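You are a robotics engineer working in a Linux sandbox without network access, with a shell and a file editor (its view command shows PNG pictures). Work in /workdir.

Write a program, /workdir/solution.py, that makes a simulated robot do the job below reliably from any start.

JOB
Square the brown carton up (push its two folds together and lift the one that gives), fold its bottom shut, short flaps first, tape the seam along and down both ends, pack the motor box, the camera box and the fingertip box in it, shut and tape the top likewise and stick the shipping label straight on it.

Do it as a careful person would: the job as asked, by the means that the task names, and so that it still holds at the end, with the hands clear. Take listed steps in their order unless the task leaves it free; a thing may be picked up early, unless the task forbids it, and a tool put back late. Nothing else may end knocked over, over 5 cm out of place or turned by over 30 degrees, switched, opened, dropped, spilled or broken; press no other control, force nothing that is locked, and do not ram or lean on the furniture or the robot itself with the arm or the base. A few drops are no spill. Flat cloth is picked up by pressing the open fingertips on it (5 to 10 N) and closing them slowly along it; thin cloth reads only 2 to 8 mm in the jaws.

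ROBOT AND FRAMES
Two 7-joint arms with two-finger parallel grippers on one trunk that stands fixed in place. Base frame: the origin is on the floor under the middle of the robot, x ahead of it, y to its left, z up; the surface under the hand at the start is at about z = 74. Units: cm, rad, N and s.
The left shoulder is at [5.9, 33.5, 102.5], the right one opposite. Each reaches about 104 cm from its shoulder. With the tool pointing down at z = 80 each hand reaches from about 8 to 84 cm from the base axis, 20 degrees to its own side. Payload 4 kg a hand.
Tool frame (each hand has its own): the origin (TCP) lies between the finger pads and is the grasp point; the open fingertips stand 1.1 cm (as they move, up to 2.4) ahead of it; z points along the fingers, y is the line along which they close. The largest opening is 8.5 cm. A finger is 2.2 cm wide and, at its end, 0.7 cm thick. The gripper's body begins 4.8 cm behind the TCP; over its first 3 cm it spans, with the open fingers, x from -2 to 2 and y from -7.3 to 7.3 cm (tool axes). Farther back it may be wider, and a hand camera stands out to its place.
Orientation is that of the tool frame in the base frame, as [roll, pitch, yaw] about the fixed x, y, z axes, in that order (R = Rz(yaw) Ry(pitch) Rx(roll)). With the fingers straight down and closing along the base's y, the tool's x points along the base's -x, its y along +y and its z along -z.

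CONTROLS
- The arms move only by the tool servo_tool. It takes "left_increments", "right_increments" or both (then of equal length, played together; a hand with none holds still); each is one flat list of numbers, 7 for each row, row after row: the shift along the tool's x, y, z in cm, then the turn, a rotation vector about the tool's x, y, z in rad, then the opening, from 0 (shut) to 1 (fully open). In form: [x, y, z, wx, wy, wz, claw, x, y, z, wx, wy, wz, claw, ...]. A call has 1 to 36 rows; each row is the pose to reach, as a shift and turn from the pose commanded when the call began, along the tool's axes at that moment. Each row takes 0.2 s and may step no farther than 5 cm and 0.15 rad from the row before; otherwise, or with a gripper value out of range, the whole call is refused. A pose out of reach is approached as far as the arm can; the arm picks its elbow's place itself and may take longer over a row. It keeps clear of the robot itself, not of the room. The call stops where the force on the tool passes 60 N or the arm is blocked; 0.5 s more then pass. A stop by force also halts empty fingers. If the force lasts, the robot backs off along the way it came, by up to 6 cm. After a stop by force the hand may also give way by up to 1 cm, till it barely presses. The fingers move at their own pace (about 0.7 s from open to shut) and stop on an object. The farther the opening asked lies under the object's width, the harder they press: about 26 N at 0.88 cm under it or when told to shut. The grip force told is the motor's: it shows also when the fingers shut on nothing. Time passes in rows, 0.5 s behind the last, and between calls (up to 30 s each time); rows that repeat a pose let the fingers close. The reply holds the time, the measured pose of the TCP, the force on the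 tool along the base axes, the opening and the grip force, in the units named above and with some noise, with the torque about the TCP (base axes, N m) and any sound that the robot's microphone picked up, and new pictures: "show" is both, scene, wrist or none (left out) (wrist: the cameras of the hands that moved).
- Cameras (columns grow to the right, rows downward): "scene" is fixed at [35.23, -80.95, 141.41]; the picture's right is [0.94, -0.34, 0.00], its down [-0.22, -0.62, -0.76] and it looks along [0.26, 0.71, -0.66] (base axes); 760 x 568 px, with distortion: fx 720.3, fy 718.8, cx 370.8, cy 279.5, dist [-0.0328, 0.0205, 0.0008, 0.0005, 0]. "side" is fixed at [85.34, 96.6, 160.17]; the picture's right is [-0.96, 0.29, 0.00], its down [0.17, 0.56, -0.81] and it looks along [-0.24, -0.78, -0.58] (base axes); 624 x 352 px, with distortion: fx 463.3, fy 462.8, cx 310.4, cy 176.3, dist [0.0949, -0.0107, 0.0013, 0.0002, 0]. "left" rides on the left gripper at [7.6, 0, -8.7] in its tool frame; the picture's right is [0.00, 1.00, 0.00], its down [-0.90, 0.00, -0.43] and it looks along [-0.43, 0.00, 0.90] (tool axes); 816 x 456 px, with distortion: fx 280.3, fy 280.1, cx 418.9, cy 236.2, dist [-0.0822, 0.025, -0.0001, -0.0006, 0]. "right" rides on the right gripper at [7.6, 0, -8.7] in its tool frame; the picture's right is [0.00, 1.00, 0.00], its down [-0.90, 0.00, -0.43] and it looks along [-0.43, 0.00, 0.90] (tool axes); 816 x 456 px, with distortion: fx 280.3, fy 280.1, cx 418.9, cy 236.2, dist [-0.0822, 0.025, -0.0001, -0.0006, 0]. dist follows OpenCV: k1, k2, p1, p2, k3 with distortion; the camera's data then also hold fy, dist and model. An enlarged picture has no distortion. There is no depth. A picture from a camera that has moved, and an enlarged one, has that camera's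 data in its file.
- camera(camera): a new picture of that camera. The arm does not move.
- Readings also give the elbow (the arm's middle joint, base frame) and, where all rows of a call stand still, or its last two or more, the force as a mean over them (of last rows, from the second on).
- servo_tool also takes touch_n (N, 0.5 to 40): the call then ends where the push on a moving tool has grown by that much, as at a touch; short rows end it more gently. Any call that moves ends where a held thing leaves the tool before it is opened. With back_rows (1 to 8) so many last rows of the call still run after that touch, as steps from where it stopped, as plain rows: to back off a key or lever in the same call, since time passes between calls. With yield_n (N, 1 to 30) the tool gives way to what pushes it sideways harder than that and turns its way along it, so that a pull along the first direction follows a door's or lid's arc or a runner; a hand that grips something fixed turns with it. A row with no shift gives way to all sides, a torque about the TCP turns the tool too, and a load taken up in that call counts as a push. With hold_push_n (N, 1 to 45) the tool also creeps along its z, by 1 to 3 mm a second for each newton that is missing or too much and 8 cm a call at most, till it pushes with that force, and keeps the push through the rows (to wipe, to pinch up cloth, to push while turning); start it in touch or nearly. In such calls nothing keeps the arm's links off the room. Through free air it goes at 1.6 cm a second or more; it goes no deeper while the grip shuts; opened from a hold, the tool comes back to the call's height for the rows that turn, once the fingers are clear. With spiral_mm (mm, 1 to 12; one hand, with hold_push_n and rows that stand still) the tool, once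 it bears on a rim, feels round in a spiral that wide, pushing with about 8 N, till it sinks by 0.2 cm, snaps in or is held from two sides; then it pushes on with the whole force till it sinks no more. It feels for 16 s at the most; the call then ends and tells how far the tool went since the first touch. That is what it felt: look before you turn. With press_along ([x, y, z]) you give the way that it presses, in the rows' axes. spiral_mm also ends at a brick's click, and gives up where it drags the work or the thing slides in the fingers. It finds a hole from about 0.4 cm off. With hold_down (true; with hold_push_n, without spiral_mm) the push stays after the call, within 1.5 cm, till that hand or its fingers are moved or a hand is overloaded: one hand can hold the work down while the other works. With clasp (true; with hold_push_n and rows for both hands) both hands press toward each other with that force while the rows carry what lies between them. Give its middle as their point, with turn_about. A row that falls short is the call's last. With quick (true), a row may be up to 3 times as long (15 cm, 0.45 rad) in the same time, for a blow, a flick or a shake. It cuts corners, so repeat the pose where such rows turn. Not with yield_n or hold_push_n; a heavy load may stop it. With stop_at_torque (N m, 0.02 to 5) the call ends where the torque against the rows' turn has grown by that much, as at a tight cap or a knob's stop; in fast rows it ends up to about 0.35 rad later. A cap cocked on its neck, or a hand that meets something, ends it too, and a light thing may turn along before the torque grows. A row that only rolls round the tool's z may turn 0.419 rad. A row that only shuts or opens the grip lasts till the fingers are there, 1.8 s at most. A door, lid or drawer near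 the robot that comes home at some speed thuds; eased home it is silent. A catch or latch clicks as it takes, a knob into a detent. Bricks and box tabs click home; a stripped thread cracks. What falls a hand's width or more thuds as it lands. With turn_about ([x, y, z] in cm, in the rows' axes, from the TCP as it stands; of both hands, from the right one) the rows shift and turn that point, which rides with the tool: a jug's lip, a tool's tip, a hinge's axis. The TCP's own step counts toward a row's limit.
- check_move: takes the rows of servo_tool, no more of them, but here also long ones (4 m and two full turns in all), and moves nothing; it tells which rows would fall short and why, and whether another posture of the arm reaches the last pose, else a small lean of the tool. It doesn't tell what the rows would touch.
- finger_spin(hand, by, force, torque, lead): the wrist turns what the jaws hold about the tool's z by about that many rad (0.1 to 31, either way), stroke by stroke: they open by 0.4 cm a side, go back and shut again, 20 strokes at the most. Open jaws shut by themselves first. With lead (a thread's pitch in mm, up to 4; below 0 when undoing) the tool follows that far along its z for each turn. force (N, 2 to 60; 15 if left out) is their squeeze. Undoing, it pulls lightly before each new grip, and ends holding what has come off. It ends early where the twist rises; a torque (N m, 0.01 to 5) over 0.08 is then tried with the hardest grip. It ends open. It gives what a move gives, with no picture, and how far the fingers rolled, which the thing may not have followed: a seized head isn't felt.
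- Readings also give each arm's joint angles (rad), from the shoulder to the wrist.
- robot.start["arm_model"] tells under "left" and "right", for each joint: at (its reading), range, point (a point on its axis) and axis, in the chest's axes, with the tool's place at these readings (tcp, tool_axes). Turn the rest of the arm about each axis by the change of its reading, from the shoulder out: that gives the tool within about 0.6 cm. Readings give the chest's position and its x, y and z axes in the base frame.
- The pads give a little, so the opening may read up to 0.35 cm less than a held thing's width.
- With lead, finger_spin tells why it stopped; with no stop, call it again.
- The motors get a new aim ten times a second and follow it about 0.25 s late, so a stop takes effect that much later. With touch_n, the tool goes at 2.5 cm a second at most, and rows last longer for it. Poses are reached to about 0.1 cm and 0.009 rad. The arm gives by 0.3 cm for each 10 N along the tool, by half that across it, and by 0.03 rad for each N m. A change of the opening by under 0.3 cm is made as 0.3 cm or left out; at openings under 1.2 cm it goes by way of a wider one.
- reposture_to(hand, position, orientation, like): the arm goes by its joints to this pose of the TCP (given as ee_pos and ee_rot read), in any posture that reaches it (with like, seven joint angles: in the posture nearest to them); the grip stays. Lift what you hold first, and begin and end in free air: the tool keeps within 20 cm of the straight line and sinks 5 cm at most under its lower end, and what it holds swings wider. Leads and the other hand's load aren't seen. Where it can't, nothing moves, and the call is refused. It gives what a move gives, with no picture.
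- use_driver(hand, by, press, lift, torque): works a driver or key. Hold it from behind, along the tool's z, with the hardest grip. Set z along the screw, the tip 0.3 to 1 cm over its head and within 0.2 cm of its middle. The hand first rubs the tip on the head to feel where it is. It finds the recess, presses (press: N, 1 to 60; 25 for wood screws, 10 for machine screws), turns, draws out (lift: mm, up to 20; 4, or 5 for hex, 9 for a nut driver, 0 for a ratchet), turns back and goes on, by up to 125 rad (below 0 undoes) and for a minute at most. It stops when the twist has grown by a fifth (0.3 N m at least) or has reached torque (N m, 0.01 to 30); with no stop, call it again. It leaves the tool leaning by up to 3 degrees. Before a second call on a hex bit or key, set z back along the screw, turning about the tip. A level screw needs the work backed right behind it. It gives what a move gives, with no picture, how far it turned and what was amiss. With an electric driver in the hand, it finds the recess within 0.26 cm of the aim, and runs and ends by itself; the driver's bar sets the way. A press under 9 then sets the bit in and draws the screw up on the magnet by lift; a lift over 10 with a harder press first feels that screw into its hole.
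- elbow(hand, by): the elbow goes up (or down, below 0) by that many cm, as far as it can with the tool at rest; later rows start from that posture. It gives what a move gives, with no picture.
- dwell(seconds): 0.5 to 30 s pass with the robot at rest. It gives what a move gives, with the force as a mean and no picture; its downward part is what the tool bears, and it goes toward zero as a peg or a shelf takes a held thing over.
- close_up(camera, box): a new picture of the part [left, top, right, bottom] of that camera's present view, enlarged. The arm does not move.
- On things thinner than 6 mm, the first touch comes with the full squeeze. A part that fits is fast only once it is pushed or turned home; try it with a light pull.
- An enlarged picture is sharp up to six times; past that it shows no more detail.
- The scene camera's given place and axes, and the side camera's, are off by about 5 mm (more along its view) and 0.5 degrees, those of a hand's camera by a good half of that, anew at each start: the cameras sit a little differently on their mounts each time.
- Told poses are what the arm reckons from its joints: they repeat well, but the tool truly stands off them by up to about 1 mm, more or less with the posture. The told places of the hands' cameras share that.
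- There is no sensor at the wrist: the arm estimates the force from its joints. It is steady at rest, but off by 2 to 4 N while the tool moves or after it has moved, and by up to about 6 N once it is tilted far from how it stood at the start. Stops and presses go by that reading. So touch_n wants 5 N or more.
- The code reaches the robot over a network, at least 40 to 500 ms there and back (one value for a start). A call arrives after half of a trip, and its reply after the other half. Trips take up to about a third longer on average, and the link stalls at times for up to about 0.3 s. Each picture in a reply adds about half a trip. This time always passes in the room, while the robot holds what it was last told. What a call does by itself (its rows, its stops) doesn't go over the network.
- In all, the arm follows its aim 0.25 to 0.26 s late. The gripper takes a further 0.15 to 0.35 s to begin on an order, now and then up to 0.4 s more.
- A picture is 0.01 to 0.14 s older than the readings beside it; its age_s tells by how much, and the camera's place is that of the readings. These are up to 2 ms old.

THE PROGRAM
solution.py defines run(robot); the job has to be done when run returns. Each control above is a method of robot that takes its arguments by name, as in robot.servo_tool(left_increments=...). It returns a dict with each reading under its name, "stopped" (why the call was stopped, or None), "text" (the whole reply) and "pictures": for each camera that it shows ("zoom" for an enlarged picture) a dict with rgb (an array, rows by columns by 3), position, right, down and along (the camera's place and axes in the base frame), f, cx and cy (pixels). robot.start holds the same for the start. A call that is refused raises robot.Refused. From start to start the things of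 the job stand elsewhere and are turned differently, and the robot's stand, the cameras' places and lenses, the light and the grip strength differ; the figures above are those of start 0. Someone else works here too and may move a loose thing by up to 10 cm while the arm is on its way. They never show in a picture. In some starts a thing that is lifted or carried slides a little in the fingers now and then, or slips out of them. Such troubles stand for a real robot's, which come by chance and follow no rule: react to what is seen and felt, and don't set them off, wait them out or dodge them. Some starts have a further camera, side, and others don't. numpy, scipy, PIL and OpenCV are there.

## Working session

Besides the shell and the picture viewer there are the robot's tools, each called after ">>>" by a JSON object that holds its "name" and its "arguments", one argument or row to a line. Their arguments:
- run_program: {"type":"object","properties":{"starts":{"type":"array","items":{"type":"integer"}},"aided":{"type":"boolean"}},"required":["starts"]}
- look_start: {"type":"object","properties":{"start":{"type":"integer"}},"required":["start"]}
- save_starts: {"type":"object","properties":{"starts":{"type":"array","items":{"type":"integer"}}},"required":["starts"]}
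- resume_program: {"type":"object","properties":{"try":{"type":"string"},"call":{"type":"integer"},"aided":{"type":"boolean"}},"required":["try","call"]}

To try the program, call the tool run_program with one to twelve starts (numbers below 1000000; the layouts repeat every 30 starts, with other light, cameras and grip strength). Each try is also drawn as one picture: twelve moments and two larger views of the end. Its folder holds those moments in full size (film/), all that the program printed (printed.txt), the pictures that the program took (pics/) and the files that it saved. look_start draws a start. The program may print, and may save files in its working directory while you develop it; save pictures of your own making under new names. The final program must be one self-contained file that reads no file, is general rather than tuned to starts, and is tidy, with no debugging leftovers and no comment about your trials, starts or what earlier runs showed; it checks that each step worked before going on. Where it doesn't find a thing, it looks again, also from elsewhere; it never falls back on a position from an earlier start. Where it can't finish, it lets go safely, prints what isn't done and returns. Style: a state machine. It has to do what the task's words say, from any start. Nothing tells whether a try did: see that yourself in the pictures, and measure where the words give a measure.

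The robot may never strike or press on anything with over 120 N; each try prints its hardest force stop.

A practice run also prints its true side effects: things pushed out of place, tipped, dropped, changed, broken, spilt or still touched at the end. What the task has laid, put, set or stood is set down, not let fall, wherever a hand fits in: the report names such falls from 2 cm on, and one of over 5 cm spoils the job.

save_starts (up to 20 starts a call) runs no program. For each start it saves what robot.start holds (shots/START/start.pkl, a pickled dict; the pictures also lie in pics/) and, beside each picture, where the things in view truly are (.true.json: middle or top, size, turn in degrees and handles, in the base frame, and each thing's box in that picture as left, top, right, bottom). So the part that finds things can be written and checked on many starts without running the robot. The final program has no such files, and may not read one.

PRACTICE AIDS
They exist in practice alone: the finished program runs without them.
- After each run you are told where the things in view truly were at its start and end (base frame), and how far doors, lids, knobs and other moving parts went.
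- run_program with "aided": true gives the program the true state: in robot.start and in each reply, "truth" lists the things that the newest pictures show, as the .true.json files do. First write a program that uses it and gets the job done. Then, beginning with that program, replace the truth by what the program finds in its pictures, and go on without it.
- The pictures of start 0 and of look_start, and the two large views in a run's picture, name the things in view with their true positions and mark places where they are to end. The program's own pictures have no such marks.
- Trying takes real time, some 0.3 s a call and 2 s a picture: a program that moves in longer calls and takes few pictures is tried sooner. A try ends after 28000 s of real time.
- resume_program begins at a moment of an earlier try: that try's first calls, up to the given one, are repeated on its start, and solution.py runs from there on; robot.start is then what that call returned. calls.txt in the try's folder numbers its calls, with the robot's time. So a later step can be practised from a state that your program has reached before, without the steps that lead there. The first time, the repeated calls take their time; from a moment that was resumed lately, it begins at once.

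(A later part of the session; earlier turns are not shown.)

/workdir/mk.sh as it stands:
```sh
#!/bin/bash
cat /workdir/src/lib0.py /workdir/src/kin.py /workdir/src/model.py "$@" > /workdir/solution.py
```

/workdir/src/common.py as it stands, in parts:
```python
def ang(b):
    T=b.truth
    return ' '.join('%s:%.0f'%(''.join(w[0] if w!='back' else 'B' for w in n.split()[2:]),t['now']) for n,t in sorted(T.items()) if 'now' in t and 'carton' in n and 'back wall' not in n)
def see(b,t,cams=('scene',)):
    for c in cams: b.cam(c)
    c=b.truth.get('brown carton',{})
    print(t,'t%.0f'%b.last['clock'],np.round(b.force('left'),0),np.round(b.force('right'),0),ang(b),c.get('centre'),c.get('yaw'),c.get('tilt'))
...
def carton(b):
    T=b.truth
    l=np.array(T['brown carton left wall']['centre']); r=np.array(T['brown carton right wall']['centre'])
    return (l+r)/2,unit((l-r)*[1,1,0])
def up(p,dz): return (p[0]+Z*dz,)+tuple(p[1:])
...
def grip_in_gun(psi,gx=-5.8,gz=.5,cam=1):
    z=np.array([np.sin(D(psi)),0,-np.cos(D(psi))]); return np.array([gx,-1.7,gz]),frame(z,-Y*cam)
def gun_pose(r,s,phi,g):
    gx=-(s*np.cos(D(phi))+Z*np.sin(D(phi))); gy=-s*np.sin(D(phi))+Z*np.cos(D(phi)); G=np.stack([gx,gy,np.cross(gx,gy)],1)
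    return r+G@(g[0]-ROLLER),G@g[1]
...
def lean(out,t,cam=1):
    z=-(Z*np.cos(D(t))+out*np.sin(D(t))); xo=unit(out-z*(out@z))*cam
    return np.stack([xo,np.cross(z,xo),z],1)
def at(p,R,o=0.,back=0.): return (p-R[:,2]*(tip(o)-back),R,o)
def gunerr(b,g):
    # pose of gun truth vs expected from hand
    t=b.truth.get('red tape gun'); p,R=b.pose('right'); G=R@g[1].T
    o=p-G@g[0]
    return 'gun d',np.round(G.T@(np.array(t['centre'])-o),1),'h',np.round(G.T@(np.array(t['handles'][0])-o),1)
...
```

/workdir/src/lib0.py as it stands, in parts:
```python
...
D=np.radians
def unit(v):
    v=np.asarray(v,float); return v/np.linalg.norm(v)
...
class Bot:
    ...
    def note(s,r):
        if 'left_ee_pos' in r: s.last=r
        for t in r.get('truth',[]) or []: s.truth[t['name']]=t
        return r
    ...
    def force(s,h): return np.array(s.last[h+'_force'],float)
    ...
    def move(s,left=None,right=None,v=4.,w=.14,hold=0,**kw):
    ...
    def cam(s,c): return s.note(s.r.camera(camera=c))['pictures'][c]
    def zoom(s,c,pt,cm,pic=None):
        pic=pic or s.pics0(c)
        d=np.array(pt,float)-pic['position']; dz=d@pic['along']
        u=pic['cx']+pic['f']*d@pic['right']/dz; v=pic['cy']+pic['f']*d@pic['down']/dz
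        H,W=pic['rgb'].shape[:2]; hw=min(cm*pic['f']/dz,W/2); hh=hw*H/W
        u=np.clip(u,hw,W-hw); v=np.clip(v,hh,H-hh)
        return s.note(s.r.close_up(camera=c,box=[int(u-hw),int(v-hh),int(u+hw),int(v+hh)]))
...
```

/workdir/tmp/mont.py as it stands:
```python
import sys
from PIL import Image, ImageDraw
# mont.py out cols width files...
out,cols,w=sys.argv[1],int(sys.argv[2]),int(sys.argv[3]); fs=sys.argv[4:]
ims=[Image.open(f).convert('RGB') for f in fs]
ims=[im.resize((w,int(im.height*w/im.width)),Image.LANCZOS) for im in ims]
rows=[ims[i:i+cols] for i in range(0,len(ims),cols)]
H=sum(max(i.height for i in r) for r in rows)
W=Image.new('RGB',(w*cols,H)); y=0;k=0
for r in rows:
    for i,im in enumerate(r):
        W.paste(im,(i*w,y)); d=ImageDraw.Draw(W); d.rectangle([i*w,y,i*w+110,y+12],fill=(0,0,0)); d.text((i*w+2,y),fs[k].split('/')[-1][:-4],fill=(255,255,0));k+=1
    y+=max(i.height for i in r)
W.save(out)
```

>>> {"name": "resume_program", "arguments": {
  "try": "024_start17",
  "call": 204,
  "aided": true
}}

```text
start 17: the program ran to its end; ended at 437 s after 30 calls; force stops 0; side effects: pk carton back bottom is still touched; pk carton front bottom is still touched; pk gun is still touched; picture: runs/025_start17/film.png
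truly, at the start (base frame, cm): brown carton middle [47.5, -15.9, 74.2], turned -90.0 degrees; motor box middle [34.8, 15.4, 76.0], turned -173.0 degrees; brown carton inside top [43.0, -15.9, 83.4], turned -90.0 degrees; camera box middle [37.1, 24.5, 75.7], turned 124.0 degrees; fingertip box middle [47.4, 11.3, 75.5], turned -44.0 degrees; shipping label middle [59.0, 8.0, 81.5], turned -90.0 degrees; label feeder middle [61.6, 8.0, 77.7], turned -90.0 degrees; masking tape middle [58.5, 27.0, 75.2], turned -90.0 degrees; brown carton back wall middle [47.5, -34.1, 75.2], turned to 178.0 degrees (shut 90.0, open 0.0); brown carton right wall middle [47.5, -36.0, 74.5], turned to 2.0 degrees (shut 90.0, open 0.0); brown carton back bottom flap middle [37.8, -34.1, 75.2], turned to 0.0 degrees (shut 90.0, open 0.0); brown carton back top flap middle [57.2, -34.1, 75.2], turned to 0.0 degrees (shut 90.0, open 0.0); brown carton left wall middle [47.5, -14.0, 74.9], turned to 2.0 degrees (shut 90.0, open 0.0); brown carton right bottom flap middle [38.2, -36.0, 74.5], turned to -0.0 degrees (shut 90.0, open 0.0); brown carton right top flap middle [56.8, -36.0, 74.5], turned to -0.0 degrees (shut 90.0, open 0.0); brown carton left bottom flap middle [38.2, -14.0, 74.9], turned to 0.0 degrees (shut 90.0, open 0.0)
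truly, at the end (base frame, cm): brown carton middle [34.9, -16.8, 88.2], turned -89.0 degrees; motor box middle [34.8, 15.4, 76.0], turned -173.0 degrees; brown carton inside top [44.1, -16.7, 92.7], turned -89.0 degrees; camera box middle [37.1, 24.5, 75.7], turned 124.0 degrees; fingertip box middle [47.4, 11.3, 75.5], turned -44.0 degrees; shipping label middle [59.0, 8.0, 81.5], turned -90.0 degrees; brown carton left bottom flap middle [44.0, -10.4, 92.4], turned to 96.7 degrees (shut 90.0, open 0.0); brown carton left wall middle [44.0, -5.8, 88.2], turned to 88.4 degrees (shut 90.0, open 0.0); red tape gun middle [44.1, -16.8, 109.2], turned -84.0 degrees; brown carton front bottom flap middle [39.5, -16.8, 93.3], turned to 90.5 degrees (shut 90.0, open 0.0); brown carton back bottom flap middle [48.8, -17.2, 93.3], turned to 90.4 degrees (shut 90.0, open 0.0); brown carton back wall middle [53.4, -17.1, 88.2], turned to 91.6 degrees (shut 90.0, open 0.0); brown carton right bottom flap middle [44.3, -23.6, 92.4], turned to 96.2 degrees (shut 90.0, open 0.0); brown carton left top flap middle [44.0, -5.8, 78.9], turned to 0.0 degrees (shut 90.0, open 0.0); brown carton right wall middle [44.3, -28.2, 88.2], turned to 88.4 degrees (shut 90.0, open 0.0); brown carton front top flap middle [34.9, -16.8, 78.6], turned to 0.2 degrees (shut 90.0, open 0.0)
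truly, parts that move: brown carton back wall turns from 90 (shut) to 0 (open) degrees: 178 at the start, 91.6 to 178 on the way, 91.6 at the end; brown carton right wall turns from 90 (shut) to 0 (open) degrees: 2 at the start, 2 to 88.4 on the way, 88.4 at the end; brown carton back bottom flap turns from 90 (shut) to 0 (open) degrees: 0 at the start, 0 to 90.4 on the way, 90.4 at the end; brown carton back top flap turns from 90 (shut) to 0 (open) degrees: 0 at the start, 0 to 1.8 on the way, 1.6 at the end; brown carton left wall turns from 90 (shut) to 0 (open) degrees: 2 at the start, 2 to 88.4 on the way, 88.4 at the end; brown carton right bottom flap turns from 90 (shut) to 0 (open) degrees: -0 at the start, -0 to 96.3 on the way, 96.2 at the end; brown carton right top flap turns from 90 (shut) to 0 (open) degrees: -0 at the start, -0 to -0 on the way, -0 at the end; brown carton left bottom flap turns from 90 (shut) to 0 (open) degrees: 0 at the start, 0 to 96.8 on the way, 96.7 at the end
s t409 [-1. -0. 15.] [ 0. -0. -2.] Bbf:90 fbf:90 ftf:0 lbf:97 ltf:0 lw:88 rbf:96 rw:88 [34.8, -16.8, 88.2] -90.0 90
-13 t412 [-1.  0. 16.] [-0. -3. -3.] Bbf:90 fbf:90 ftf:0 lbf:97 ltf:0 lw:88 rbf:96 rw:88 [34.8, -16.8, 88.3] -90.0 90
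     gun d [ 0.2 -0.  -0. ] h [-9.1 -1.8  0.4] [-0.15  0.15 -0.06] [] 
-12.5 t414 [-1.  2. 16.] [ 1. -6. -2.] Bbf:90 fbf:90 ftf:0 lbf:97 ltf:0 lw:88 rbf:96 rw:88 [34.8, -16.7, 88.3] -90.0 90
     gun d [ 0.2 -0.  -0.1] h [-9.1 -1.7  0.4] [-0.51  0.26 -0.25] [] 
-12.1 t415 [-1.  3. 16.] [ 0. -8. -0.] Bbf:90 fbf:90 ftf:0 lbf:97 ltf:0 lw:88 rbf:96 rw:88 [34.9, -16.7, 88.3] -89.0 90
     gun d [ 0.2  0.  -0.1] h [-9.2 -1.7  0.3] [-0.67  0.26 -0.26] [] 
-11.7 t417 [-2.  4. 16.] [  2. -10.  -2.] Bbf:90 fbf:90 ftf:0 lbf:97 ltf:0 lw:88 rbf:96 rw:88 [34.9, -16.7, 88.4] -89.0 90
     gun d [ 0.2  0.  -0.1] h [-9.2 -1.7  0.4] [-0.88  0.03 -0.29] [] 
('up', -4.5) t419 [-1.  2. 15.] [ 0. -5. -2.] Bbf:90 fbf:90 ftf:0 lbf:97 ltf:0 lw:88 rbf:96 rw:88 [34.9, -16.7, 88.3] -89.0 90
     gun d [ 0.2  0.1 -0.1] h [-9.2 -1.7  0.4] [-0.63  0.39 -0.41] [] 
('up', -2.5) t422 [-0. -0. 14.] [-0. -3. -2.] Bbf:90 fbf:90 ftf:0 lbf:97 ltf:0 lw:88 rbf:96 rw:88 [34.9, -16.8, 88.2] -89.0 90
     gun d [ 0.2  0.  -0.1] h [-9.1 -1.7  0.4] [-0.3   0.31 -0.16] [] 
('up', -0.5) t425 [-0.  0. 14.] [-1. -3. -3.] Bbf:90 fbf:90 ftf:0 lbf:97 ltf:0 lw:88 rbf:96 rw:88 [34.9, -16.8, 88.2] -89.0 90
     gun d [ 0.1  0.  -0. ] h [-9.2 -1.7  0.4] [-0.42  0.22 -0.18] [] 
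edge t429 [-0. -0. 14.] [-1. -2.  6.] Bbf:90 fbf:90 ftf:0 lbf:97 ltf:0 lw:88 rbf:96 rw:88 [34.9, -16.8, 88.2] -89.0 90
     gun d [0.1 0.  0. ] h [-9.1 -1.7  0.4] [-0.45  0.13  0.21] [] 
-7 t432 [ 0. -0. 14.] [ 0. -2.  6.] Bbf:90 fbf:90 ftf:0 lbf:97 ltf:0 lw:88 rbf:96 rw:88 [34.9, -16.8, 88.2] -89.0 90
     gun d [ 0.2 -0.  -0.1] h [-9.1 -1.8  0.4] [-0.44  0.27  0.2 ] [] 
-3 t436 [-0. -1. 14.] [-0. -1.  5.] Bbf:90 fbf:90 ftf:0 lbf:97 ltf:0 lw:88 rbf:96 rw:88 [34.9, -16.8, 88.2] -89.0 90
     gun d [ 0.1 -0.1 -0. ] h [-9.2 -1.8  0.4] [-0.42  0.18  0.17] [] 
dict_keys(['brown carton', 'motor box', 'brown carton inside', 'camera box', 'fingertip box', 'shipping label', 'brown carton left bottom flap', 'brown carton left wall', 'red tape gun', 'brown carton front bottom flap', 'brown carton back bottom flap', 'brown carton back wall', 'brown carton right bottom flap', 'brown carton left top flap', 'brown carton right wall', 'brown carton front top flap'])
```

```bash
cd /workdir; P=runs/025_start17/pics; cat runs/025_start17/printed.txt; python tmp/mont.py tmp/m.png 3 600 $(ls $P/*zoom.png)
```

```text
s t409 [-1. -0. 15.] [ 0. -0. -2.] Bbf:90 fbf:90 ftf:0 lbf:97 ltf:0 lw:88 rbf:96 rw:88 [34.8, -16.8, 88.2] -90.0 90
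-13 t412 [-1.  0. 16.] [-0. -3. -3.] Bbf:90 fbf:90 ftf:0 lbf:97 ltf:0 lw:88 rbf:96 rw:88 [34.8, -16.8, 88.3] -90.0 90
     gun d [ 0.2 -0.  -0. ] h [-9.1 -1.8  0.4] [-0.15  0.15 -0.06] [] 
-12.5 t414 [-1.  2. 16.] [ 1. -6. -2.] Bbf:90 fbf:90 ftf:0 lbf:97 ltf:0 lw:88 rbf:96 rw:88 [34.8, -16.7, 88.3] -90.0 90
     gun d [ 0.2 -0.  -0.1] h [-9.1 -1.7  0.4] [-0.51  0.26 -0.25] [] 
-12.1 t415 [-1.  3. 16.] [ 0. -8. -0.] Bbf:90 fbf:90 ftf:0 lbf:97 ltf:0 lw:88 rbf:96 rw:88 [34.9, -16.7, 88.3] -89.0 90
     gun d [ 0.2  0.  -0.1] h [-9.2 -1.7  0.3] [-0.67  0.26 -0.26] [] 
-11.7 t417 [-2.  4. 16.] [  2. -10.  -2.] Bbf:90 fbf:90 ftf:0 lbf:97 ltf:0 lw:88 rbf:96 rw:88 [34.9, -16.7, 88.4] -89.0 90
     gun d [ 0.2  0.  -0.1] h [-9.2 -1.7  0.4] [-0.88  0.03 -0.29] [] 
('up', -4.5) t419 [-1.  2. 15.] [ 0. -5. -2.] Bbf:90 fbf:90 ftf:0 lbf:97 ltf:0 lw:88 rbf:96 rw:88 [34.9, -16.7, 88.3] -89.0 90
     gun d [ 0.2  0.1 -0.1] h [-9.2 -1.7  0.4] [-0.63  0.39 -0.41] [] 
('up', -2.5) t422 [-0. -0. 14.] [-0. -3. -2.] Bbf:90 fbf:90 ftf:0 lbf:97 ltf:0 lw:88 rbf:96 rw:88 [34.9, -16.8, 88.2] -89.0 90
     gun d [ 0.2  0.  -0.1] h [-9.1 -1.7  0.4] [-0.3   0.31 -0.16] [] 
('up', -0.5) t425 [-0.  0. 14.] [-1. -3. -3.] Bbf:90 fbf:90 ftf:0 lbf:97 ltf:0 lw:88 rbf:96 rw:88 [34.9, -16.8, 88.2] -89.0 90
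     gun d [ 0.1  0.  -0. ] h [-9.2 -1.7  0.4] [-0.42  0.22 -0.18] [] 
edge t429 [-0. -0. 14.] [-1. -2.  6.] Bbf:90 fbf:90 ftf:0 lbf:97 ltf:0 lw:88 rbf:96 rw:88 [34.9, -16.8, 88.2] -89.0 90
     gun d [0.1 0.  0. ] h [-9.1 -1.7  0.4] [-0.45  0.13  0.21] [] 
-7 t432 [ 0. -0. 14.] [ 0. -2.  6.] Bbf:90 fbf:90 ftf:0 lbf:97 ltf:0 lw:88 rbf:96 rw:88 [34.9, -16.8, 88.2] -89.0 90
     gun d [ 0.2 -0.  -0.1] h [-9.1 -1.8  0.4] [-0.44  0.27  0.2 ] [] 
-3 t436 [-0. -1. 14.] [-0. -1.  5.] Bbf:90 fbf:90 ftf:0 lbf:97 ltf:0 lw:88 rbf:96 rw:88 [34.9, -16.8, 88.2] -89.0 90
     gun d [ 0.1 -0.1 -0. ] h [-9.2 -1.8  0.4] [-0.42  0.18  0.17] [] 
dict_keys(['brown carton', 'motor box', 'brown carton inside', 'camera box', 'fingertip box', 'shipping label', 'brown carton left bottom flap', 'brown carton left wall', 'red tape gun', 'brown carton front bottom flap', 'brown carton back bottom flap', 'brown carton back wall', 'brown carton right bottom flap', 'brown carton left top flap', 'brown carton right wall', 'brown carton front top flap'])
```

View /workdir/tmp/m.png

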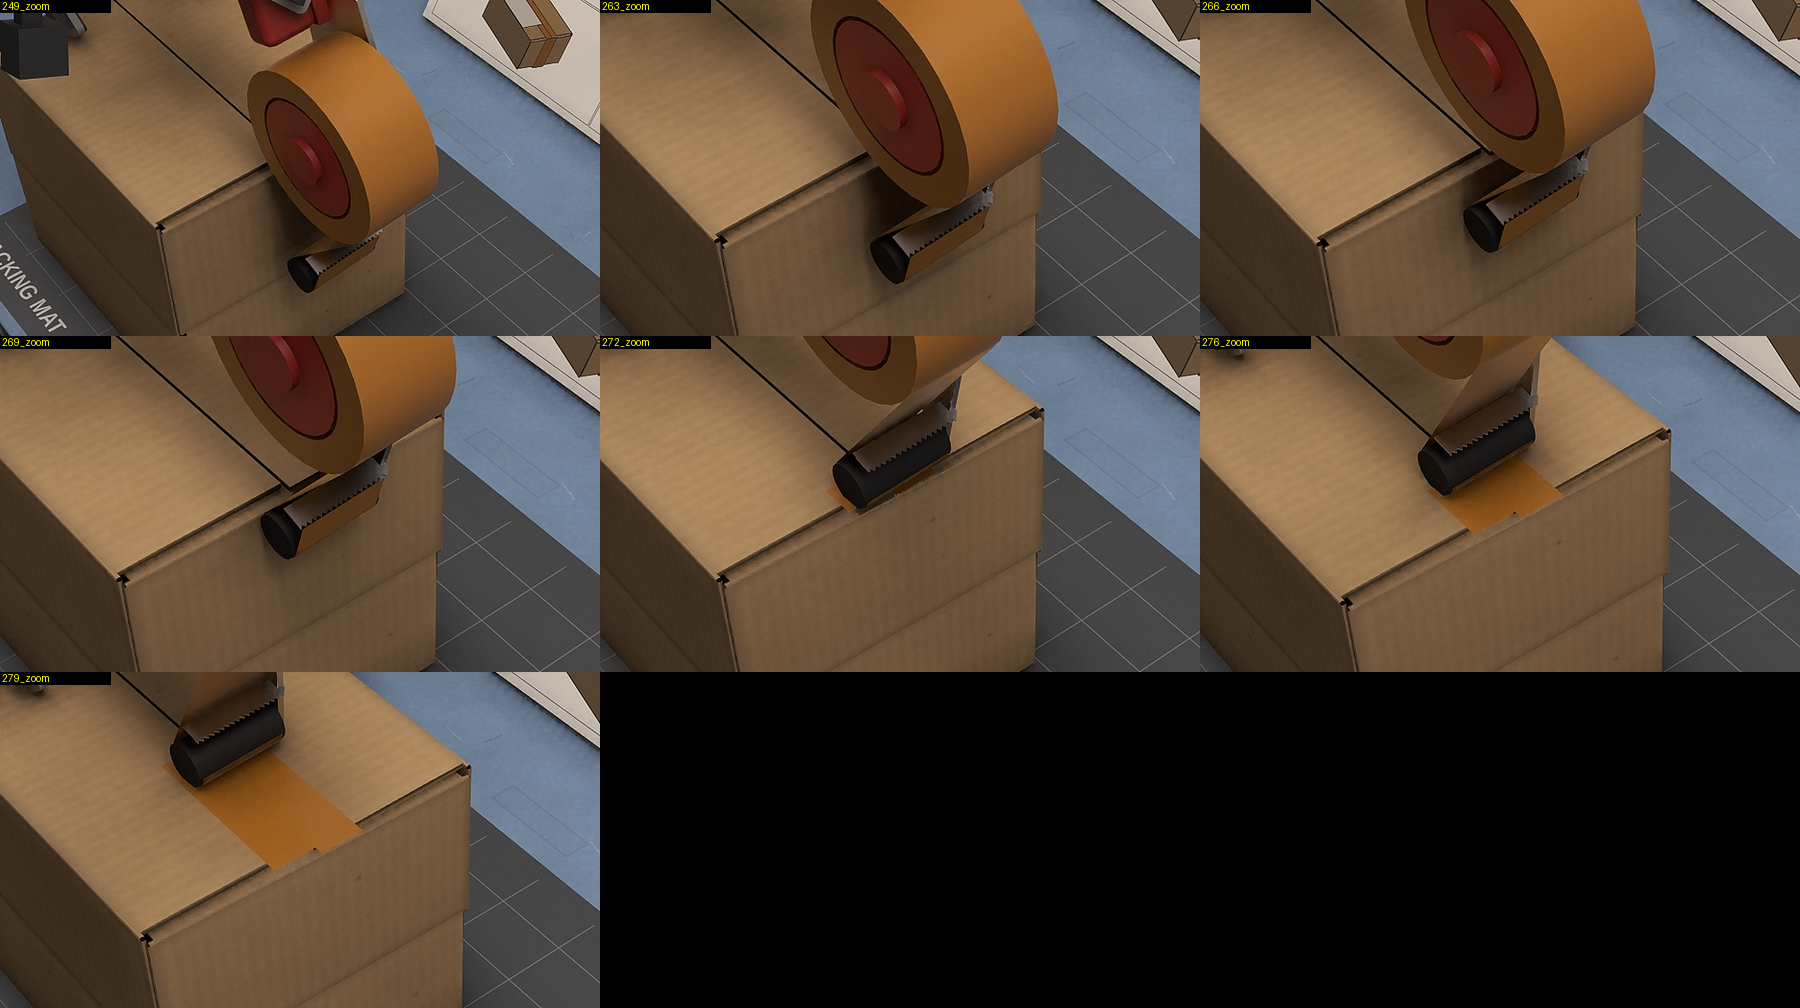

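```bash
cd /workdir
cat > src/e11.py <<'EOF'
def run(robot):
    b=Bot(robot); see(b,'s',('scene','side'))
    C,u=carton(b); v=np.cross(u,Z)
    T=np.array([C[0],C[1],C[2]+5.25])
    g=grip_in_gun(45)
    W=lambda a,h,ph:gun_pose(T+u*a+Z*h,u,ph,g)
    def rep(t,z=None,cam='side'):
        r=b.last; F=b.force('right'); b.cam('side'); print(t,'L',np.round(b.force('left')),'R',np.round(F),np.round(r['right_wrist_torque'],2),*gunerr(b,g),ang(b)[:30],b.truth['brown carton']['centre'],[(k,r[k]) for k in r if 'sound' in k])
        if z is not None: b.zoom(cam,T+u*z,16)
    b.move(left=up(b.cmd['left'],-.3),right=W(-14,-5.5,86))
    for a in (-12.4,-11.9,-11.4):
        b.move(right=W(a,-5.5,86),v=.5,hold=1); rep(a)
    b.move(right=W(-11.4,-1,82),v=.8,hold=1); rep('up',-12)
    b.move(right=[W(-11.4,0,80),W(-11.1,.5,78),W(-10.5,.8,75),W(-3,.8,62)],v=.8,hold=1); rep('mid',-10)
    d=unit(u*np.cos(D(30))+v*np.sin(D(30)))
    H=lambda dz:at(T+u*5+v*7.2+Z*dz,lean(d,50,-1),0)
    b.move(left=up(b.cmd['left'],3)); rep('off',-5)
    b.move(left=[H(4),H(.4)]); 
    b.note(b.r.elbow(hand='left',by=-15)); print(b.last['left_elbow']); b.move(left=H(.2),hold=1); rep('hold')
    b.move(right=W(10.5,.8,42),v=1,hold=1); rep('end',8,'scene'); print(b.last['left_elbow'],b.last['right_elbow'],b.last['right_joint angles'])
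    b.move(right=[W(11.2,.7,42),W(11.7,.2,42),W(11.7,-5.5,42)],v=.6,hold=1); rep('down',12,'scene')
    for ph in (48,54,60,66):
        b.move(right=W(11.9,-5.5,ph),w=.04,hold=1); rep(ph); print(b.last['text'][-200:])
    b.zoom('scene',T+u*12,16)
    b.move(right=[W(15,-5.5,66),W(18,5,66)],v=1); rep('away',12,'scene'); b.cam('right')
EOF
./mk.sh src/common.py src/e11.py
```

```text
(no output)
```

>>> {"name": "resume_program", "arguments": {
  "try": "024_start17",
  "call": 204,
  "aided": true
}}

```text
start 17: the program ran to its end; ended at 461 s after 43 calls; force stops 0; side effects: pk carton back bottom is still touched; pk gun is still touched; picture: runs/026_start17/film.png
truly, at the start (base frame, cm): brown carton middle [47.5, -15.9, 74.2], turned -90.0 degrees; motor box middle [34.8, 15.4, 76.0], turned -173.0 degrees; brown carton inside top [43.0, -15.9, 83.4], turned -90.0 degrees; camera box middle [37.1, 24.5, 75.7], turned 124.0 degrees; fingertip box middle [47.4, 11.3, 75.5], turned -44.0 degrees; shipping label middle [59.0, 8.0, 81.5], turned -90.0 degrees; label feeder middle [61.6, 8.0, 77.7], turned -90.0 degrees; masking tape middle [58.5, 27.0, 75.2], turned -90.0 degrees; brown carton back wall middle [47.5, -34.1, 75.2], turned to 178.0 degrees (shut 90.0, open 0.0); brown carton right wall middle [47.5, -36.0, 74.5], turned to 2.0 degrees (shut 90.0, open 0.0); brown carton back bottom flap middle [37.8, -34.1, 75.2], turned to 0.0 degrees (shut 90.0, open 0.0); brown carton back top flap middle [57.2, -34.1, 75.2], turned to 0.0 degrees (shut 90.0, open 0.0); brown carton left wall middle [47.5, -14.0, 74.9], turned to 2.0 degrees (shut 90.0, open 0.0); brown carton right bottom flap middle [38.2, -36.0, 74.5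], turned to -0.0 degrees (shut 90.0, open 0.0); brown carton right top flap middle [56.8, -36.0, 74.5], turned to -0.0 degrees (shut 90.0, open 0.0); brown carton left bottom flap middle [38.2, -14.0, 74.9], turned to 0.0 degrees (shut 90.0, open 0.0)
truly, at the end (base frame, cm): brown carton middle [34.9, -16.9, 88.2], turned -90.0 degrees; motor box middle [34.8, 15.4, 76.0], turned -173.0 degrees; brown carton inside top [44.2, -16.8, 92.7], turned -90.0 degrees; camera box middle [37.1, 24.5, 75.7], turned 124.0 degrees; fingertip box middle [47.4, 11.3, 75.5], turned -44.0 degrees; shipping label middle [59.0, 8.0, 81.5], turned -90.0 degrees; brown carton back bottom flap middle [48.8, -17.2, 93.3], turned to 90.4 degrees (shut 90.0, open 0.0); brown carton left bottom flap middle [44.0, -10.4, 92.4], turned to 97.0 degrees (shut 90.0, open 0.0); red tape gun middle [41.1, 2.1, 113.1], turned -139.0 degrees; brown carton back wall middle [53.4, -17.2, 88.2], turned to 91.6 degrees (shut 90.0, open 0.0); brown carton left wall middle [44.1, -5.8, 88.2], turned to 88.4 degrees (shut 90.0, open 0.0); brown carton front bottom flap middle [39.5, -16.8, 93.3], turned to 90.4 degrees (shut 90.0, open 0.0); brown carton right bottom flap middle [44.3, -23.6, 92.4], turned to 96.2 degrees (shut 90.0, open 0.0); brown carton left top flap middle [44.1, -5.9, 78.9], turned to 0.0 degrees (shut 90.0, open 0.0); brown carton right wall middle [44.3, -28.2, 88.2], turned to 88.4 degrees (shut 90.0, open 0.0); brown carton front top flap middle [34.9, -16.9, 78.6], turned to -0.1 degrees (shut 90.0, open 0.0)
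truly, parts that move: brown carton back wall turns from 90 (shut) to 0 (open) degrees: 178 at the start, 91.6 to 178 on the way, 91.6 at the end; brown carton right wall turns from 90 (shut) to 0 (open) degrees: 2 at the start, 2 to 88.4 on the way, 88.4 at the end; brown carton back bottom flap turns from 90 (shut) to 0 (open) degrees: 0 at the start, 0 to 90.4 on the way, 90.4 at the end; brown carton back top flap turns from 90 (shut) to 0 (open) degrees: 0 at the start, 0 to 0 on the way, 0 at the end; brown carton left wall turns from 90 (shut) to 0 (open) degrees: 2 at the start, 2 to 88.4 on the way, 88.4 at the end; brown carton right bottom flap turns from 90 (shut) to 0 (open) degrees: -0 at the start, -0 to 96.2 on the way, 96.2 at the end; brown carton right top flap turns from 90 (shut) to 0 (open) degrees: -0 at the start, -0 to -0 on the way, -0 at the end; brown carton left bottom flap turns from 90 (shut) to 0 (open) degrees: 0 at the start, 0 to 97.1 on the way, 97 at the end
0.] R [ 1. -2.  6.] [-0.3   0.33  0.11] gun d [ 0.2  0.1 -0. ] h [-9.1 -1.7  0.3] Bbf:90 fbf:90 ftf:-0 lbf:97 lt [34.9, -16.8, 88.2] []
STOP: stopped in row 1 (left hand): the held thing left the tool; the commanded pose is now the 
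off L [ 0. -1. -1.] R [-0. -2.  0.] [0.32 0.23 0.23] gun d [ 0.2  0.  -0.1] h [-9.1 -1.7  0.3] Bbf:90 fbf:90 ftf:0 lbf:97 ltf [34.8, -16.8, 88.2] []
[48.01, 32.5, 99.6]
hold L [-1. -2. 10.] R [-0. -2. -0.] [0.27 0.26 0.16] gun d [0.2 0.1 0. ] h [-9.2 -1.7  0.3] Bbf:90 fbf:90 ftf:-0 lbf:97 lt [34.9, -16.9, 88.2] []
end L [-1. -2. 10.] R [-0. -1.  4.] [-0.58  0.16 -0.01] gun d [ 0.2  0.  -0. ] h [-9.1 -1.8  0.4] Bbf:90 fbf:90 ftf:-0 lbf:97 lt [34.9, -16.9, 88.2] []
[47.99, 32.61, 99.5] [19.49, -7.49, 133.1] [1.105, 0.761, -0.403, 1.157, -1.936, -1.901, -1.087]
down L [-1. -2. 10.] R [ 0. -1. 10.] [-1.51  0.32  0.64] gun d [-0.6  2.   0.4] h [-8.8 -2.9  0. ] Bbf:90 fbf:90 ftf:-0 lbf:97 lt [34.9, -16.9, 88.2] []
48 L [-1. -2. 10.] R [1. 1. 8.] [-1.58  0.26  0.21] gun d [-0.7  2.3  0.6] h [-8.6 -2.9 -0.1] Bbf:90 fbf:90 ftf:-0 lbf:97 lt [34.9, -16.9, 88.2] []
19.09, -7.81, 133.5]
right joints allow a turn about the tool's z of: [1.92, -4.363]
chest position: [-0.02, 0.03, 102.49]
chest axes: [[1.0, 0.0, 0.0003], [0.0, 1.0, -0.0001], [-0.0003, 0.0001, 1.0]]
54 L [-1. -2. 10.] R [0. 1. 8.] [-1.01  0.48  0.26] gun d [-0.8  2.5  1.2] h [-8.2 -3.2 -0.5] Bbf:90 fbf:90 ftf:-0 lbf:97 lt [34.9, -16.9, 88.2] []
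78, -11.39, 136.19]
right joints allow a turn about the tool's z of: [1.745, -4.538]
chest position: [-0.02, 0.03, 102.49]
chest axes: [[1.0, 0.0, 0.0002], [0.0, 1.0, -0.0001], [-0.0002, 0.0001, 1.0]]
60 L [-1. -2. 10.] R [1. 0. 6.] [-1.01  0.52  0.21] gun d [-1.   2.6  1.4] h [-8.3 -3.3 -0.7] Bbf:90 fbf:90 ftf:-0 lbf:97 lt [34.9, -16.9, 88.2] []
17, -14.99, 138.49]
right joints allow a turn about the tool's z of: [1.745, -4.538]
chest position: [-0.02, 0.03, 102.49]
chest axes: [[1.0, 0.0, 0.0002], [0.0, 1.0, -0.0001], [-0.0002, 0.0001, 1.0]]
66 L [-1. -2. 10.] R [2. 0. 7.] [-0.62  0.62  0.16] gun d [-1.6  2.4  2.3] h [-8.2 -3.4 -1.4] Bbf:90 fbf:90 ftf:0 lbf:97 ltf [34.8, -16.9, 88.2] []
140.59]
right joints allow a turn about the tool's z of: [1.571, -4.712]
chest position: [-0.02, 0.03, 102.49]
chest axes: [[1.0, 0.0, 0.0002], [0.0, 1.0, -0.0001], [-0.0002, 0.0001, 1.0]]
heard: snap
away L [-1. -2. 10.] R [-1. -0. -4.] [ 0.44 -0.21  0.01] gun d [ 0.2 -0.1  2.9] h [-8.3 -1.7 -1.1] Bbf:90 fbf:90 ftf:-0 lbf:97 lt [34.9, -16.9, 88.2] []
```

```bash
cd /workdir; P=runs/026_start17/pics; cat runs/026_start17/printed.txt | head -12; python tmp/mont.py tmp/m.png 3 600 $(ls $P/*zoom.png | tail -n +2) $(ls $P/*right.png | tail -1) $(ls $P/*side.png | tail -1)
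```

```text
s t409 [-1. -0. 15.] [ 0. -0. -2.] Bbf:90 fbf:90 ftf:0 lbf:97 ltf:0 lw:88 rbf:96 rw:88 [34.8, -16.8, 88.2] -90.0 90
-12.4 L [-2.  2. 21.] R [ 0. -2. -2.] [-0.35  0.12 -0.07] gun d [ 0.1 -0.   0. ] h [-9.2 -1.7  0.4] Bbf:90 fbf:90 ftf:-0 lbf:97 lt [34.9, -16.8, 88.2] []
-11.9 L [-1.  1. 20.] R [ 1. -4. -2.] [-0.75  0.17 -0.15] gun d [ 0.2  0.  -0. ] h [-9.2 -1.7  0.4] Bbf:90 fbf:90 ftf:-0 lbf:97 lt [34.9, -16.8, 88.2] []
-11.4 L [-1.  2. 20.] R [-2. -7. -2.] [-0.96 -0.05 -0.14] gun d [ 0.2  0.  -0. ] h [-9.2 -1.8  0.4] Bbf:90 fbf:90 ftf:-0 lbf:97 lt [34.9, -16.8, 88.2] []
up L [-1.  2. 20.] R [ 0. -6. -2.] [-1.01  0.48 -0.31] gun d [ 0.2  0.1 -0.1] h [-9.1 -1.7  0.3] Bbf:90 fbf:90 ftf:-0 lbf:97 lt [34.9, -16.8, 88.3] []
mid L [-1.  1. 20.] R [ 1. -2.  6.] [-0.3   0.33  0.11] gun d [ 0.2  0.1 -0. ] h [-9.1 -1.7  0.3] Bbf:90 fbf:90 ftf:-0 lbf:97 lt [34.9, -16.8, 88.2] []
STOP: stopped in row 1 (left hand): the held thing left the tool; the commanded pose is now the 
off L [ 0. -1. -1.] R [-0. -2.  0.] [0.32 0.23 0.23] gun d [ 0.2  0.  -0.1] h [-9.1 -1.7  0.3] Bbf:90 fbf:90 ftf:0 lbf:97 ltf [34.8, -16.8, 88.2] []
[48.01, 32.5, 99.6]
hold L [-1. -2. 10.] R [-0. -2. -0.] [0.27 0.26 0.16] gun d [0.2 0.1 0. ] h [-9.2 -1.7  0.3] Bbf:90 fbf:90 ftf:-0 lbf:97 lt [34.9, -16.9, 88.2] []
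end L [-1. -2. 10.] R [-0. -1.  4.] [-0.58  0.16 -0.01] gun d [ 0.2  0.  -0. ] h [-9.1 -1.8  0.4] Bbf:90 fbf:90 ftf:-0 lbf:97 lt [34.9, -16.9, 88.2] []
[47.99, 32.61, 99.5] [19.49, -7.49, 133.1] [1.105, 0.761, -0.403, 1.157, -1.936, -1.901, -1.087]
```

View /workdir/tmp/m.png

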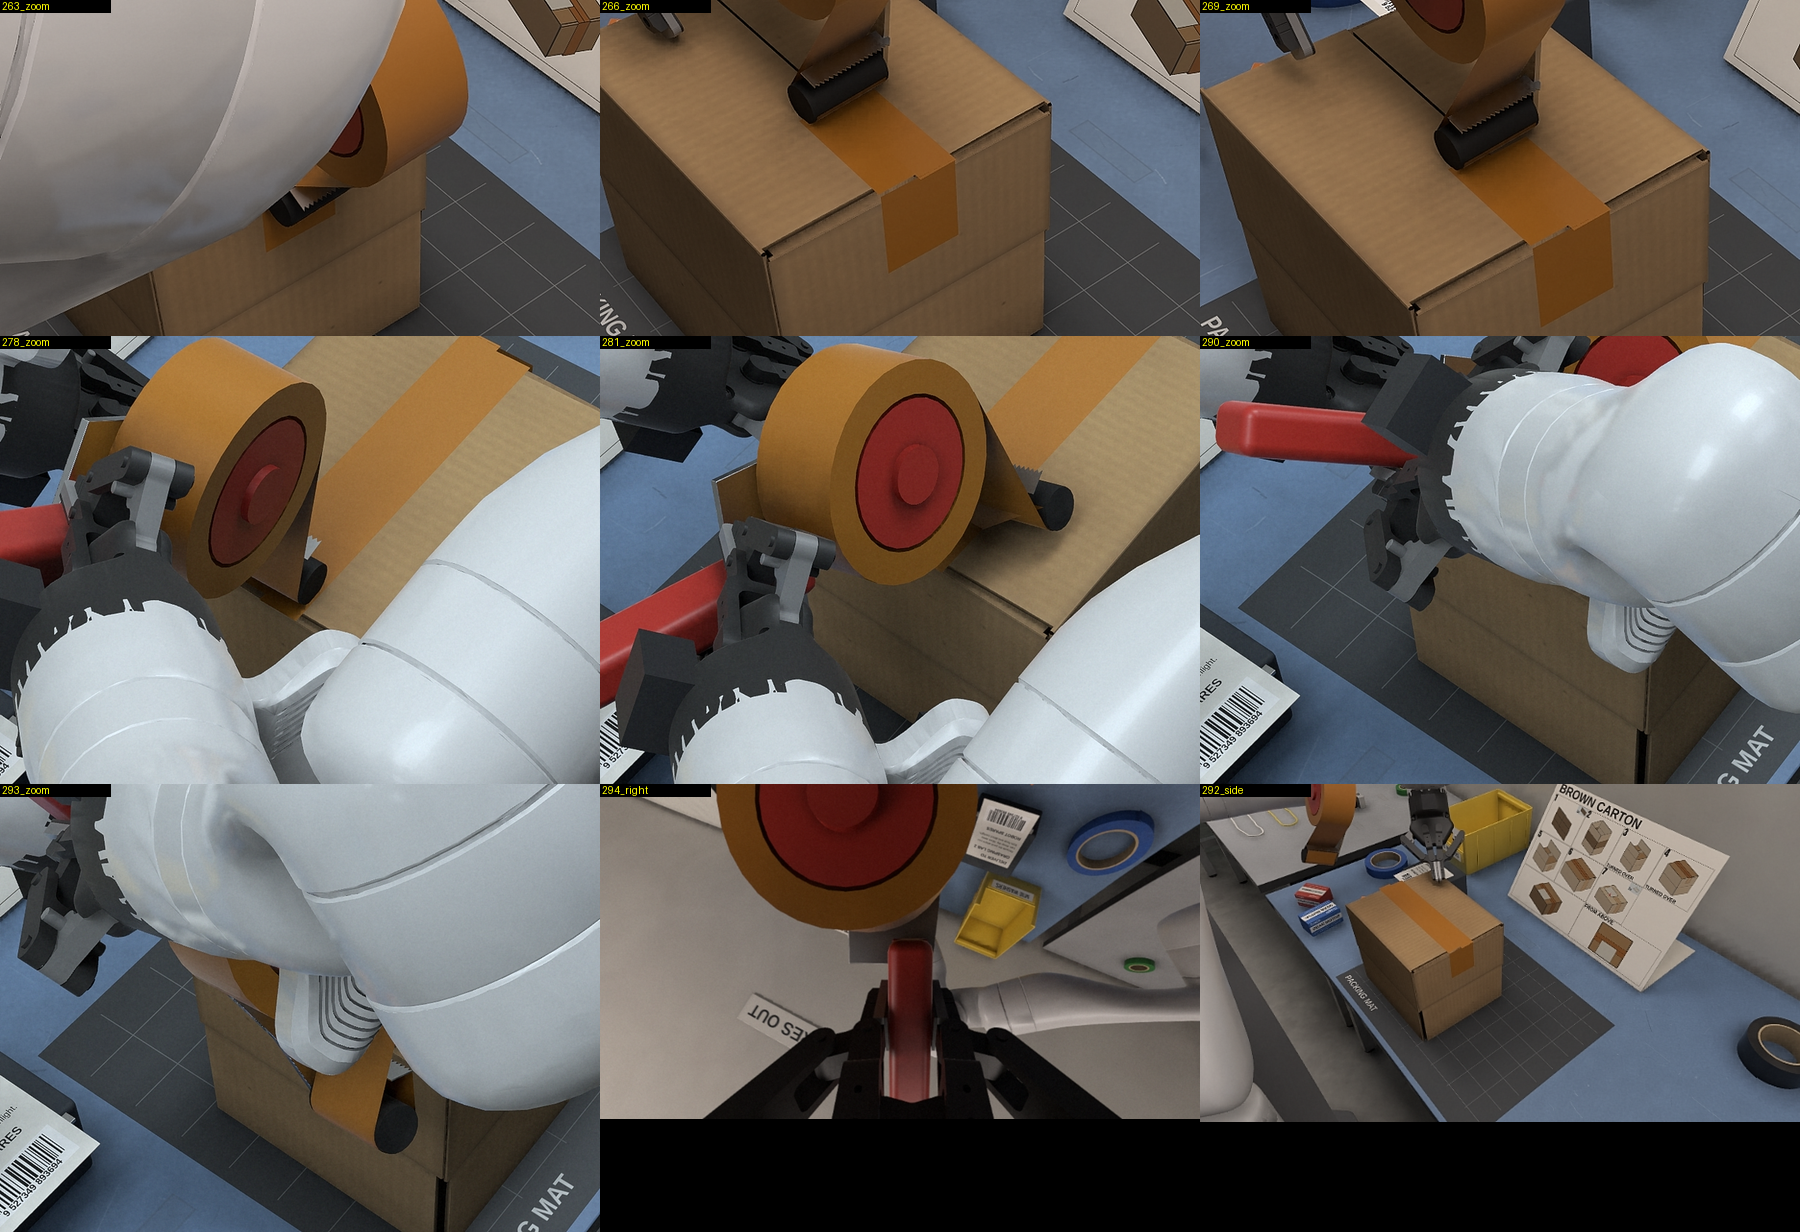

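```bash
cd /workdir
cat > solution.py <<'EOF'
def run(robot):
    r=robot.dwell(seconds=1)
    print(list(r.keys()))
EOF
cat -n runs/026_start17/calls.txt | tail -26
```

```text
   222	222 428.9 s camera
   223	223 429.4 s close_up
   224	224 431.6 s servo_tool
   225	225 434.4 s elbow
   226	226 435.6 s servo_tool
   227	227 435.9 s camera
   228	228 441.1 s servo_tool
   229	229 441.4 s camera
   230	230 441.8 s camera
   231	231 442.3 s close_up
   232	232 446.2 s servo_tool
   233	233 446.6 s camera
   234	234 447.0 s close_up
   235	235 448.8 s servo_tool
   236	236 449.1 s camera
   237	237 450.8 s servo_tool
   238	238 451.1 s camera
   239	239 452.9 s servo_tool
   240	240 453.2 s camera
   241	241 454.9 s servo_tool
   242	242 455.2 s camera
   243	243 455.7 s close_up
   244	244 459.6 s servo_tool
   245	245 459.9 s camera
   246	246 460.4 s close_up
   247	247 460.9 s camera
```

>>> {"name": "resume_program", "arguments": {
  "try": "024_start17",
  "call": 204
}}

```text
start 17: the program ran to its end; ended at 411 s after 1 calls; force stops 0; side effects: pk carton back bottom is still touched; pk carton front bottom is still touched; pk gun is still touched; picture: runs/027_start17/film.png
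truly, at the start (base frame, cm): brown carton middle [47.5, -15.9, 74.2], turned -90.0 degrees; motor box middle [34.8, 15.4, 76.0], turned -173.0 degrees; brown carton inside top [43.0, -15.9, 83.4], turned -90.0 degrees; camera box middle [37.1, 24.5, 75.7], turned 124.0 degrees; fingertip box middle [47.4, 11.3, 75.5], turned -44.0 degrees; shipping label middle [59.0, 8.0, 81.5], turned -90.0 degrees; label feeder middle [61.6, 8.0, 77.7], turned -90.0 degrees; masking tape middle [58.5, 27.0, 75.2], turned -90.0 degrees; brown carton back wall middle [47.5, -34.1, 75.2], turned to 178.0 degrees (shut 90.0, open 0.0); brown carton right wall middle [47.5, -36.0, 74.5], turned to 2.0 degrees (shut 90.0, open 0.0); brown carton back bottom flap middle [37.8, -34.1, 75.2], turned to 0.0 degrees (shut 90.0, open 0.0); brown carton back top flap middle [57.2, -34.1, 75.2], turned to 0.0 degrees (shut 90.0, open 0.0); brown carton left wall middle [47.5, -14.0, 74.9], turned to 2.0 degrees (shut 90.0, open 0.0); brown carton right bottom flap middle [38.2, -36.0, 74.5], turned to -0.0 degrees (shut 90.0, open 0.0); brown carton right top flap middle [56.8, -36.0, 74.5], turned to -0.0 degrees (shut 90.0, open 0.0); brown carton left bottom flap middle [38.2, -14.0, 74.9], turned to 0.0 degrees (shut 90.0, open 0.0)
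truly, at the end (base frame, cm): brown carton middle [34.8, -16.8, 88.2], turned -90.0 degrees; motor box middle [34.8, 15.4, 76.0], turned -173.0 degrees; brown carton inside top [44.1, -16.8, 92.7], turned -90.0 degrees; camera box middle [37.1, 24.5, 75.7], turned 124.0 degrees; fingertip box middle [47.4, 11.3, 75.5], turned -44.0 degrees; shipping label middle [59.0, 8.0, 81.5], turned -90.0 degrees; brown carton left bottom flap middle [43.9, -10.4, 92.4], turned to 96.7 degrees (shut 90.0, open 0.0); brown carton left wall middle [44.0, -5.8, 88.2], turned to 88.4 degrees (shut 90.0, open 0.0); red tape gun middle [44.2, -31.0, 101.8], turned -82.0 degrees; brown carton front bottom flap middle [39.4, -16.8, 93.3], turned to 90.4 degrees (shut 90.0, open 0.0); brown carton back bottom flap middle [48.8, -17.2, 93.3], turned to 90.4 degrees (shut 90.0, open 0.0); brown carton back wall middle [53.4, -17.2, 88.2], turned to 91.6 degrees (shut 90.0, open 0.0); brown carton right bottom flap middle [44.3, -23.6, 92.4], turned to 96.2 degrees (shut 90.0, open 0.0); brown carton left top flap middle [44.0, -5.8, 78.9], turned to 0.0 degrees (shut 90.0, open 0.0); brown carton right wall middle [44.2, -28.2, 88.2], turned to 88.4 degrees (shut 90.0, open 0.0); brown carton front top flap middle [34.8, -16.8, 78.6], turned to 0.3 degrees (shut 90.0, open 0.0)
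truly, parts that move: brown carton back wall turns from 90 (shut) to 0 (open) degrees: 178 at the start, 91.6 to 178 on the way, 91.6 at the end; brown carton right wall turns from 90 (shut) to 0 (open) degrees: 2 at the start, 2 to 88.4 on the way, 88.4 at the end; brown carton back bottom flap turns from 90 (shut) to 0 (open) degrees: 0 at the start, 0 to 90.4 on the way, 90.4 at the end; brown carton back top flap turns from 90 (shut) to 0 (open) degrees: 0 at the start, 0 to 0 on the way, 0 at the end; brown carton left wall turns from 90 (shut) to 0 (open) degrees: 2 at the start, 2 to 88.4 on the way, 88.4 at the end; brown carton right bottom flap turns from 90 (shut) to 0 (open) degrees: -0 at the start, -0 to 96.2 on the way, 96.2 at the end; brown carton right top flap turns from 90 (shut) to 0 (open) degrees: -0 at the start, -0 to -0 on the way, -0 at the end; brown carton left bottom flap turns from 90 (shut) to 0 (open) degrees: 0 at the start, 0 to 96.7 on the way, 96.7 at the end
['stopped', 'text', 'clock', 'left_ee_pos', 'left_ee_rot', 'left_force', 'left_mean force', 'left_wrist_torque', 'left_gripper_width', 'left_grip_force', 'left_joint angles', 'left_elbow', 'right_ee_pos', 'right_ee_rot', 'right_force', 'right_mean force', 'right_wrist_torque', 'right_gripper_width', 'right_grip_force', 'right_joint angles', 'right_elbow', 'chest position', 'chest axes', 'pictures']
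```

```bash
cd /workdir; cat > solution.py <<'EOF'
def run(robot):
    for i in range(2): r=robot.dwell(seconds=30)
EOF
```

```text
(no output)
```

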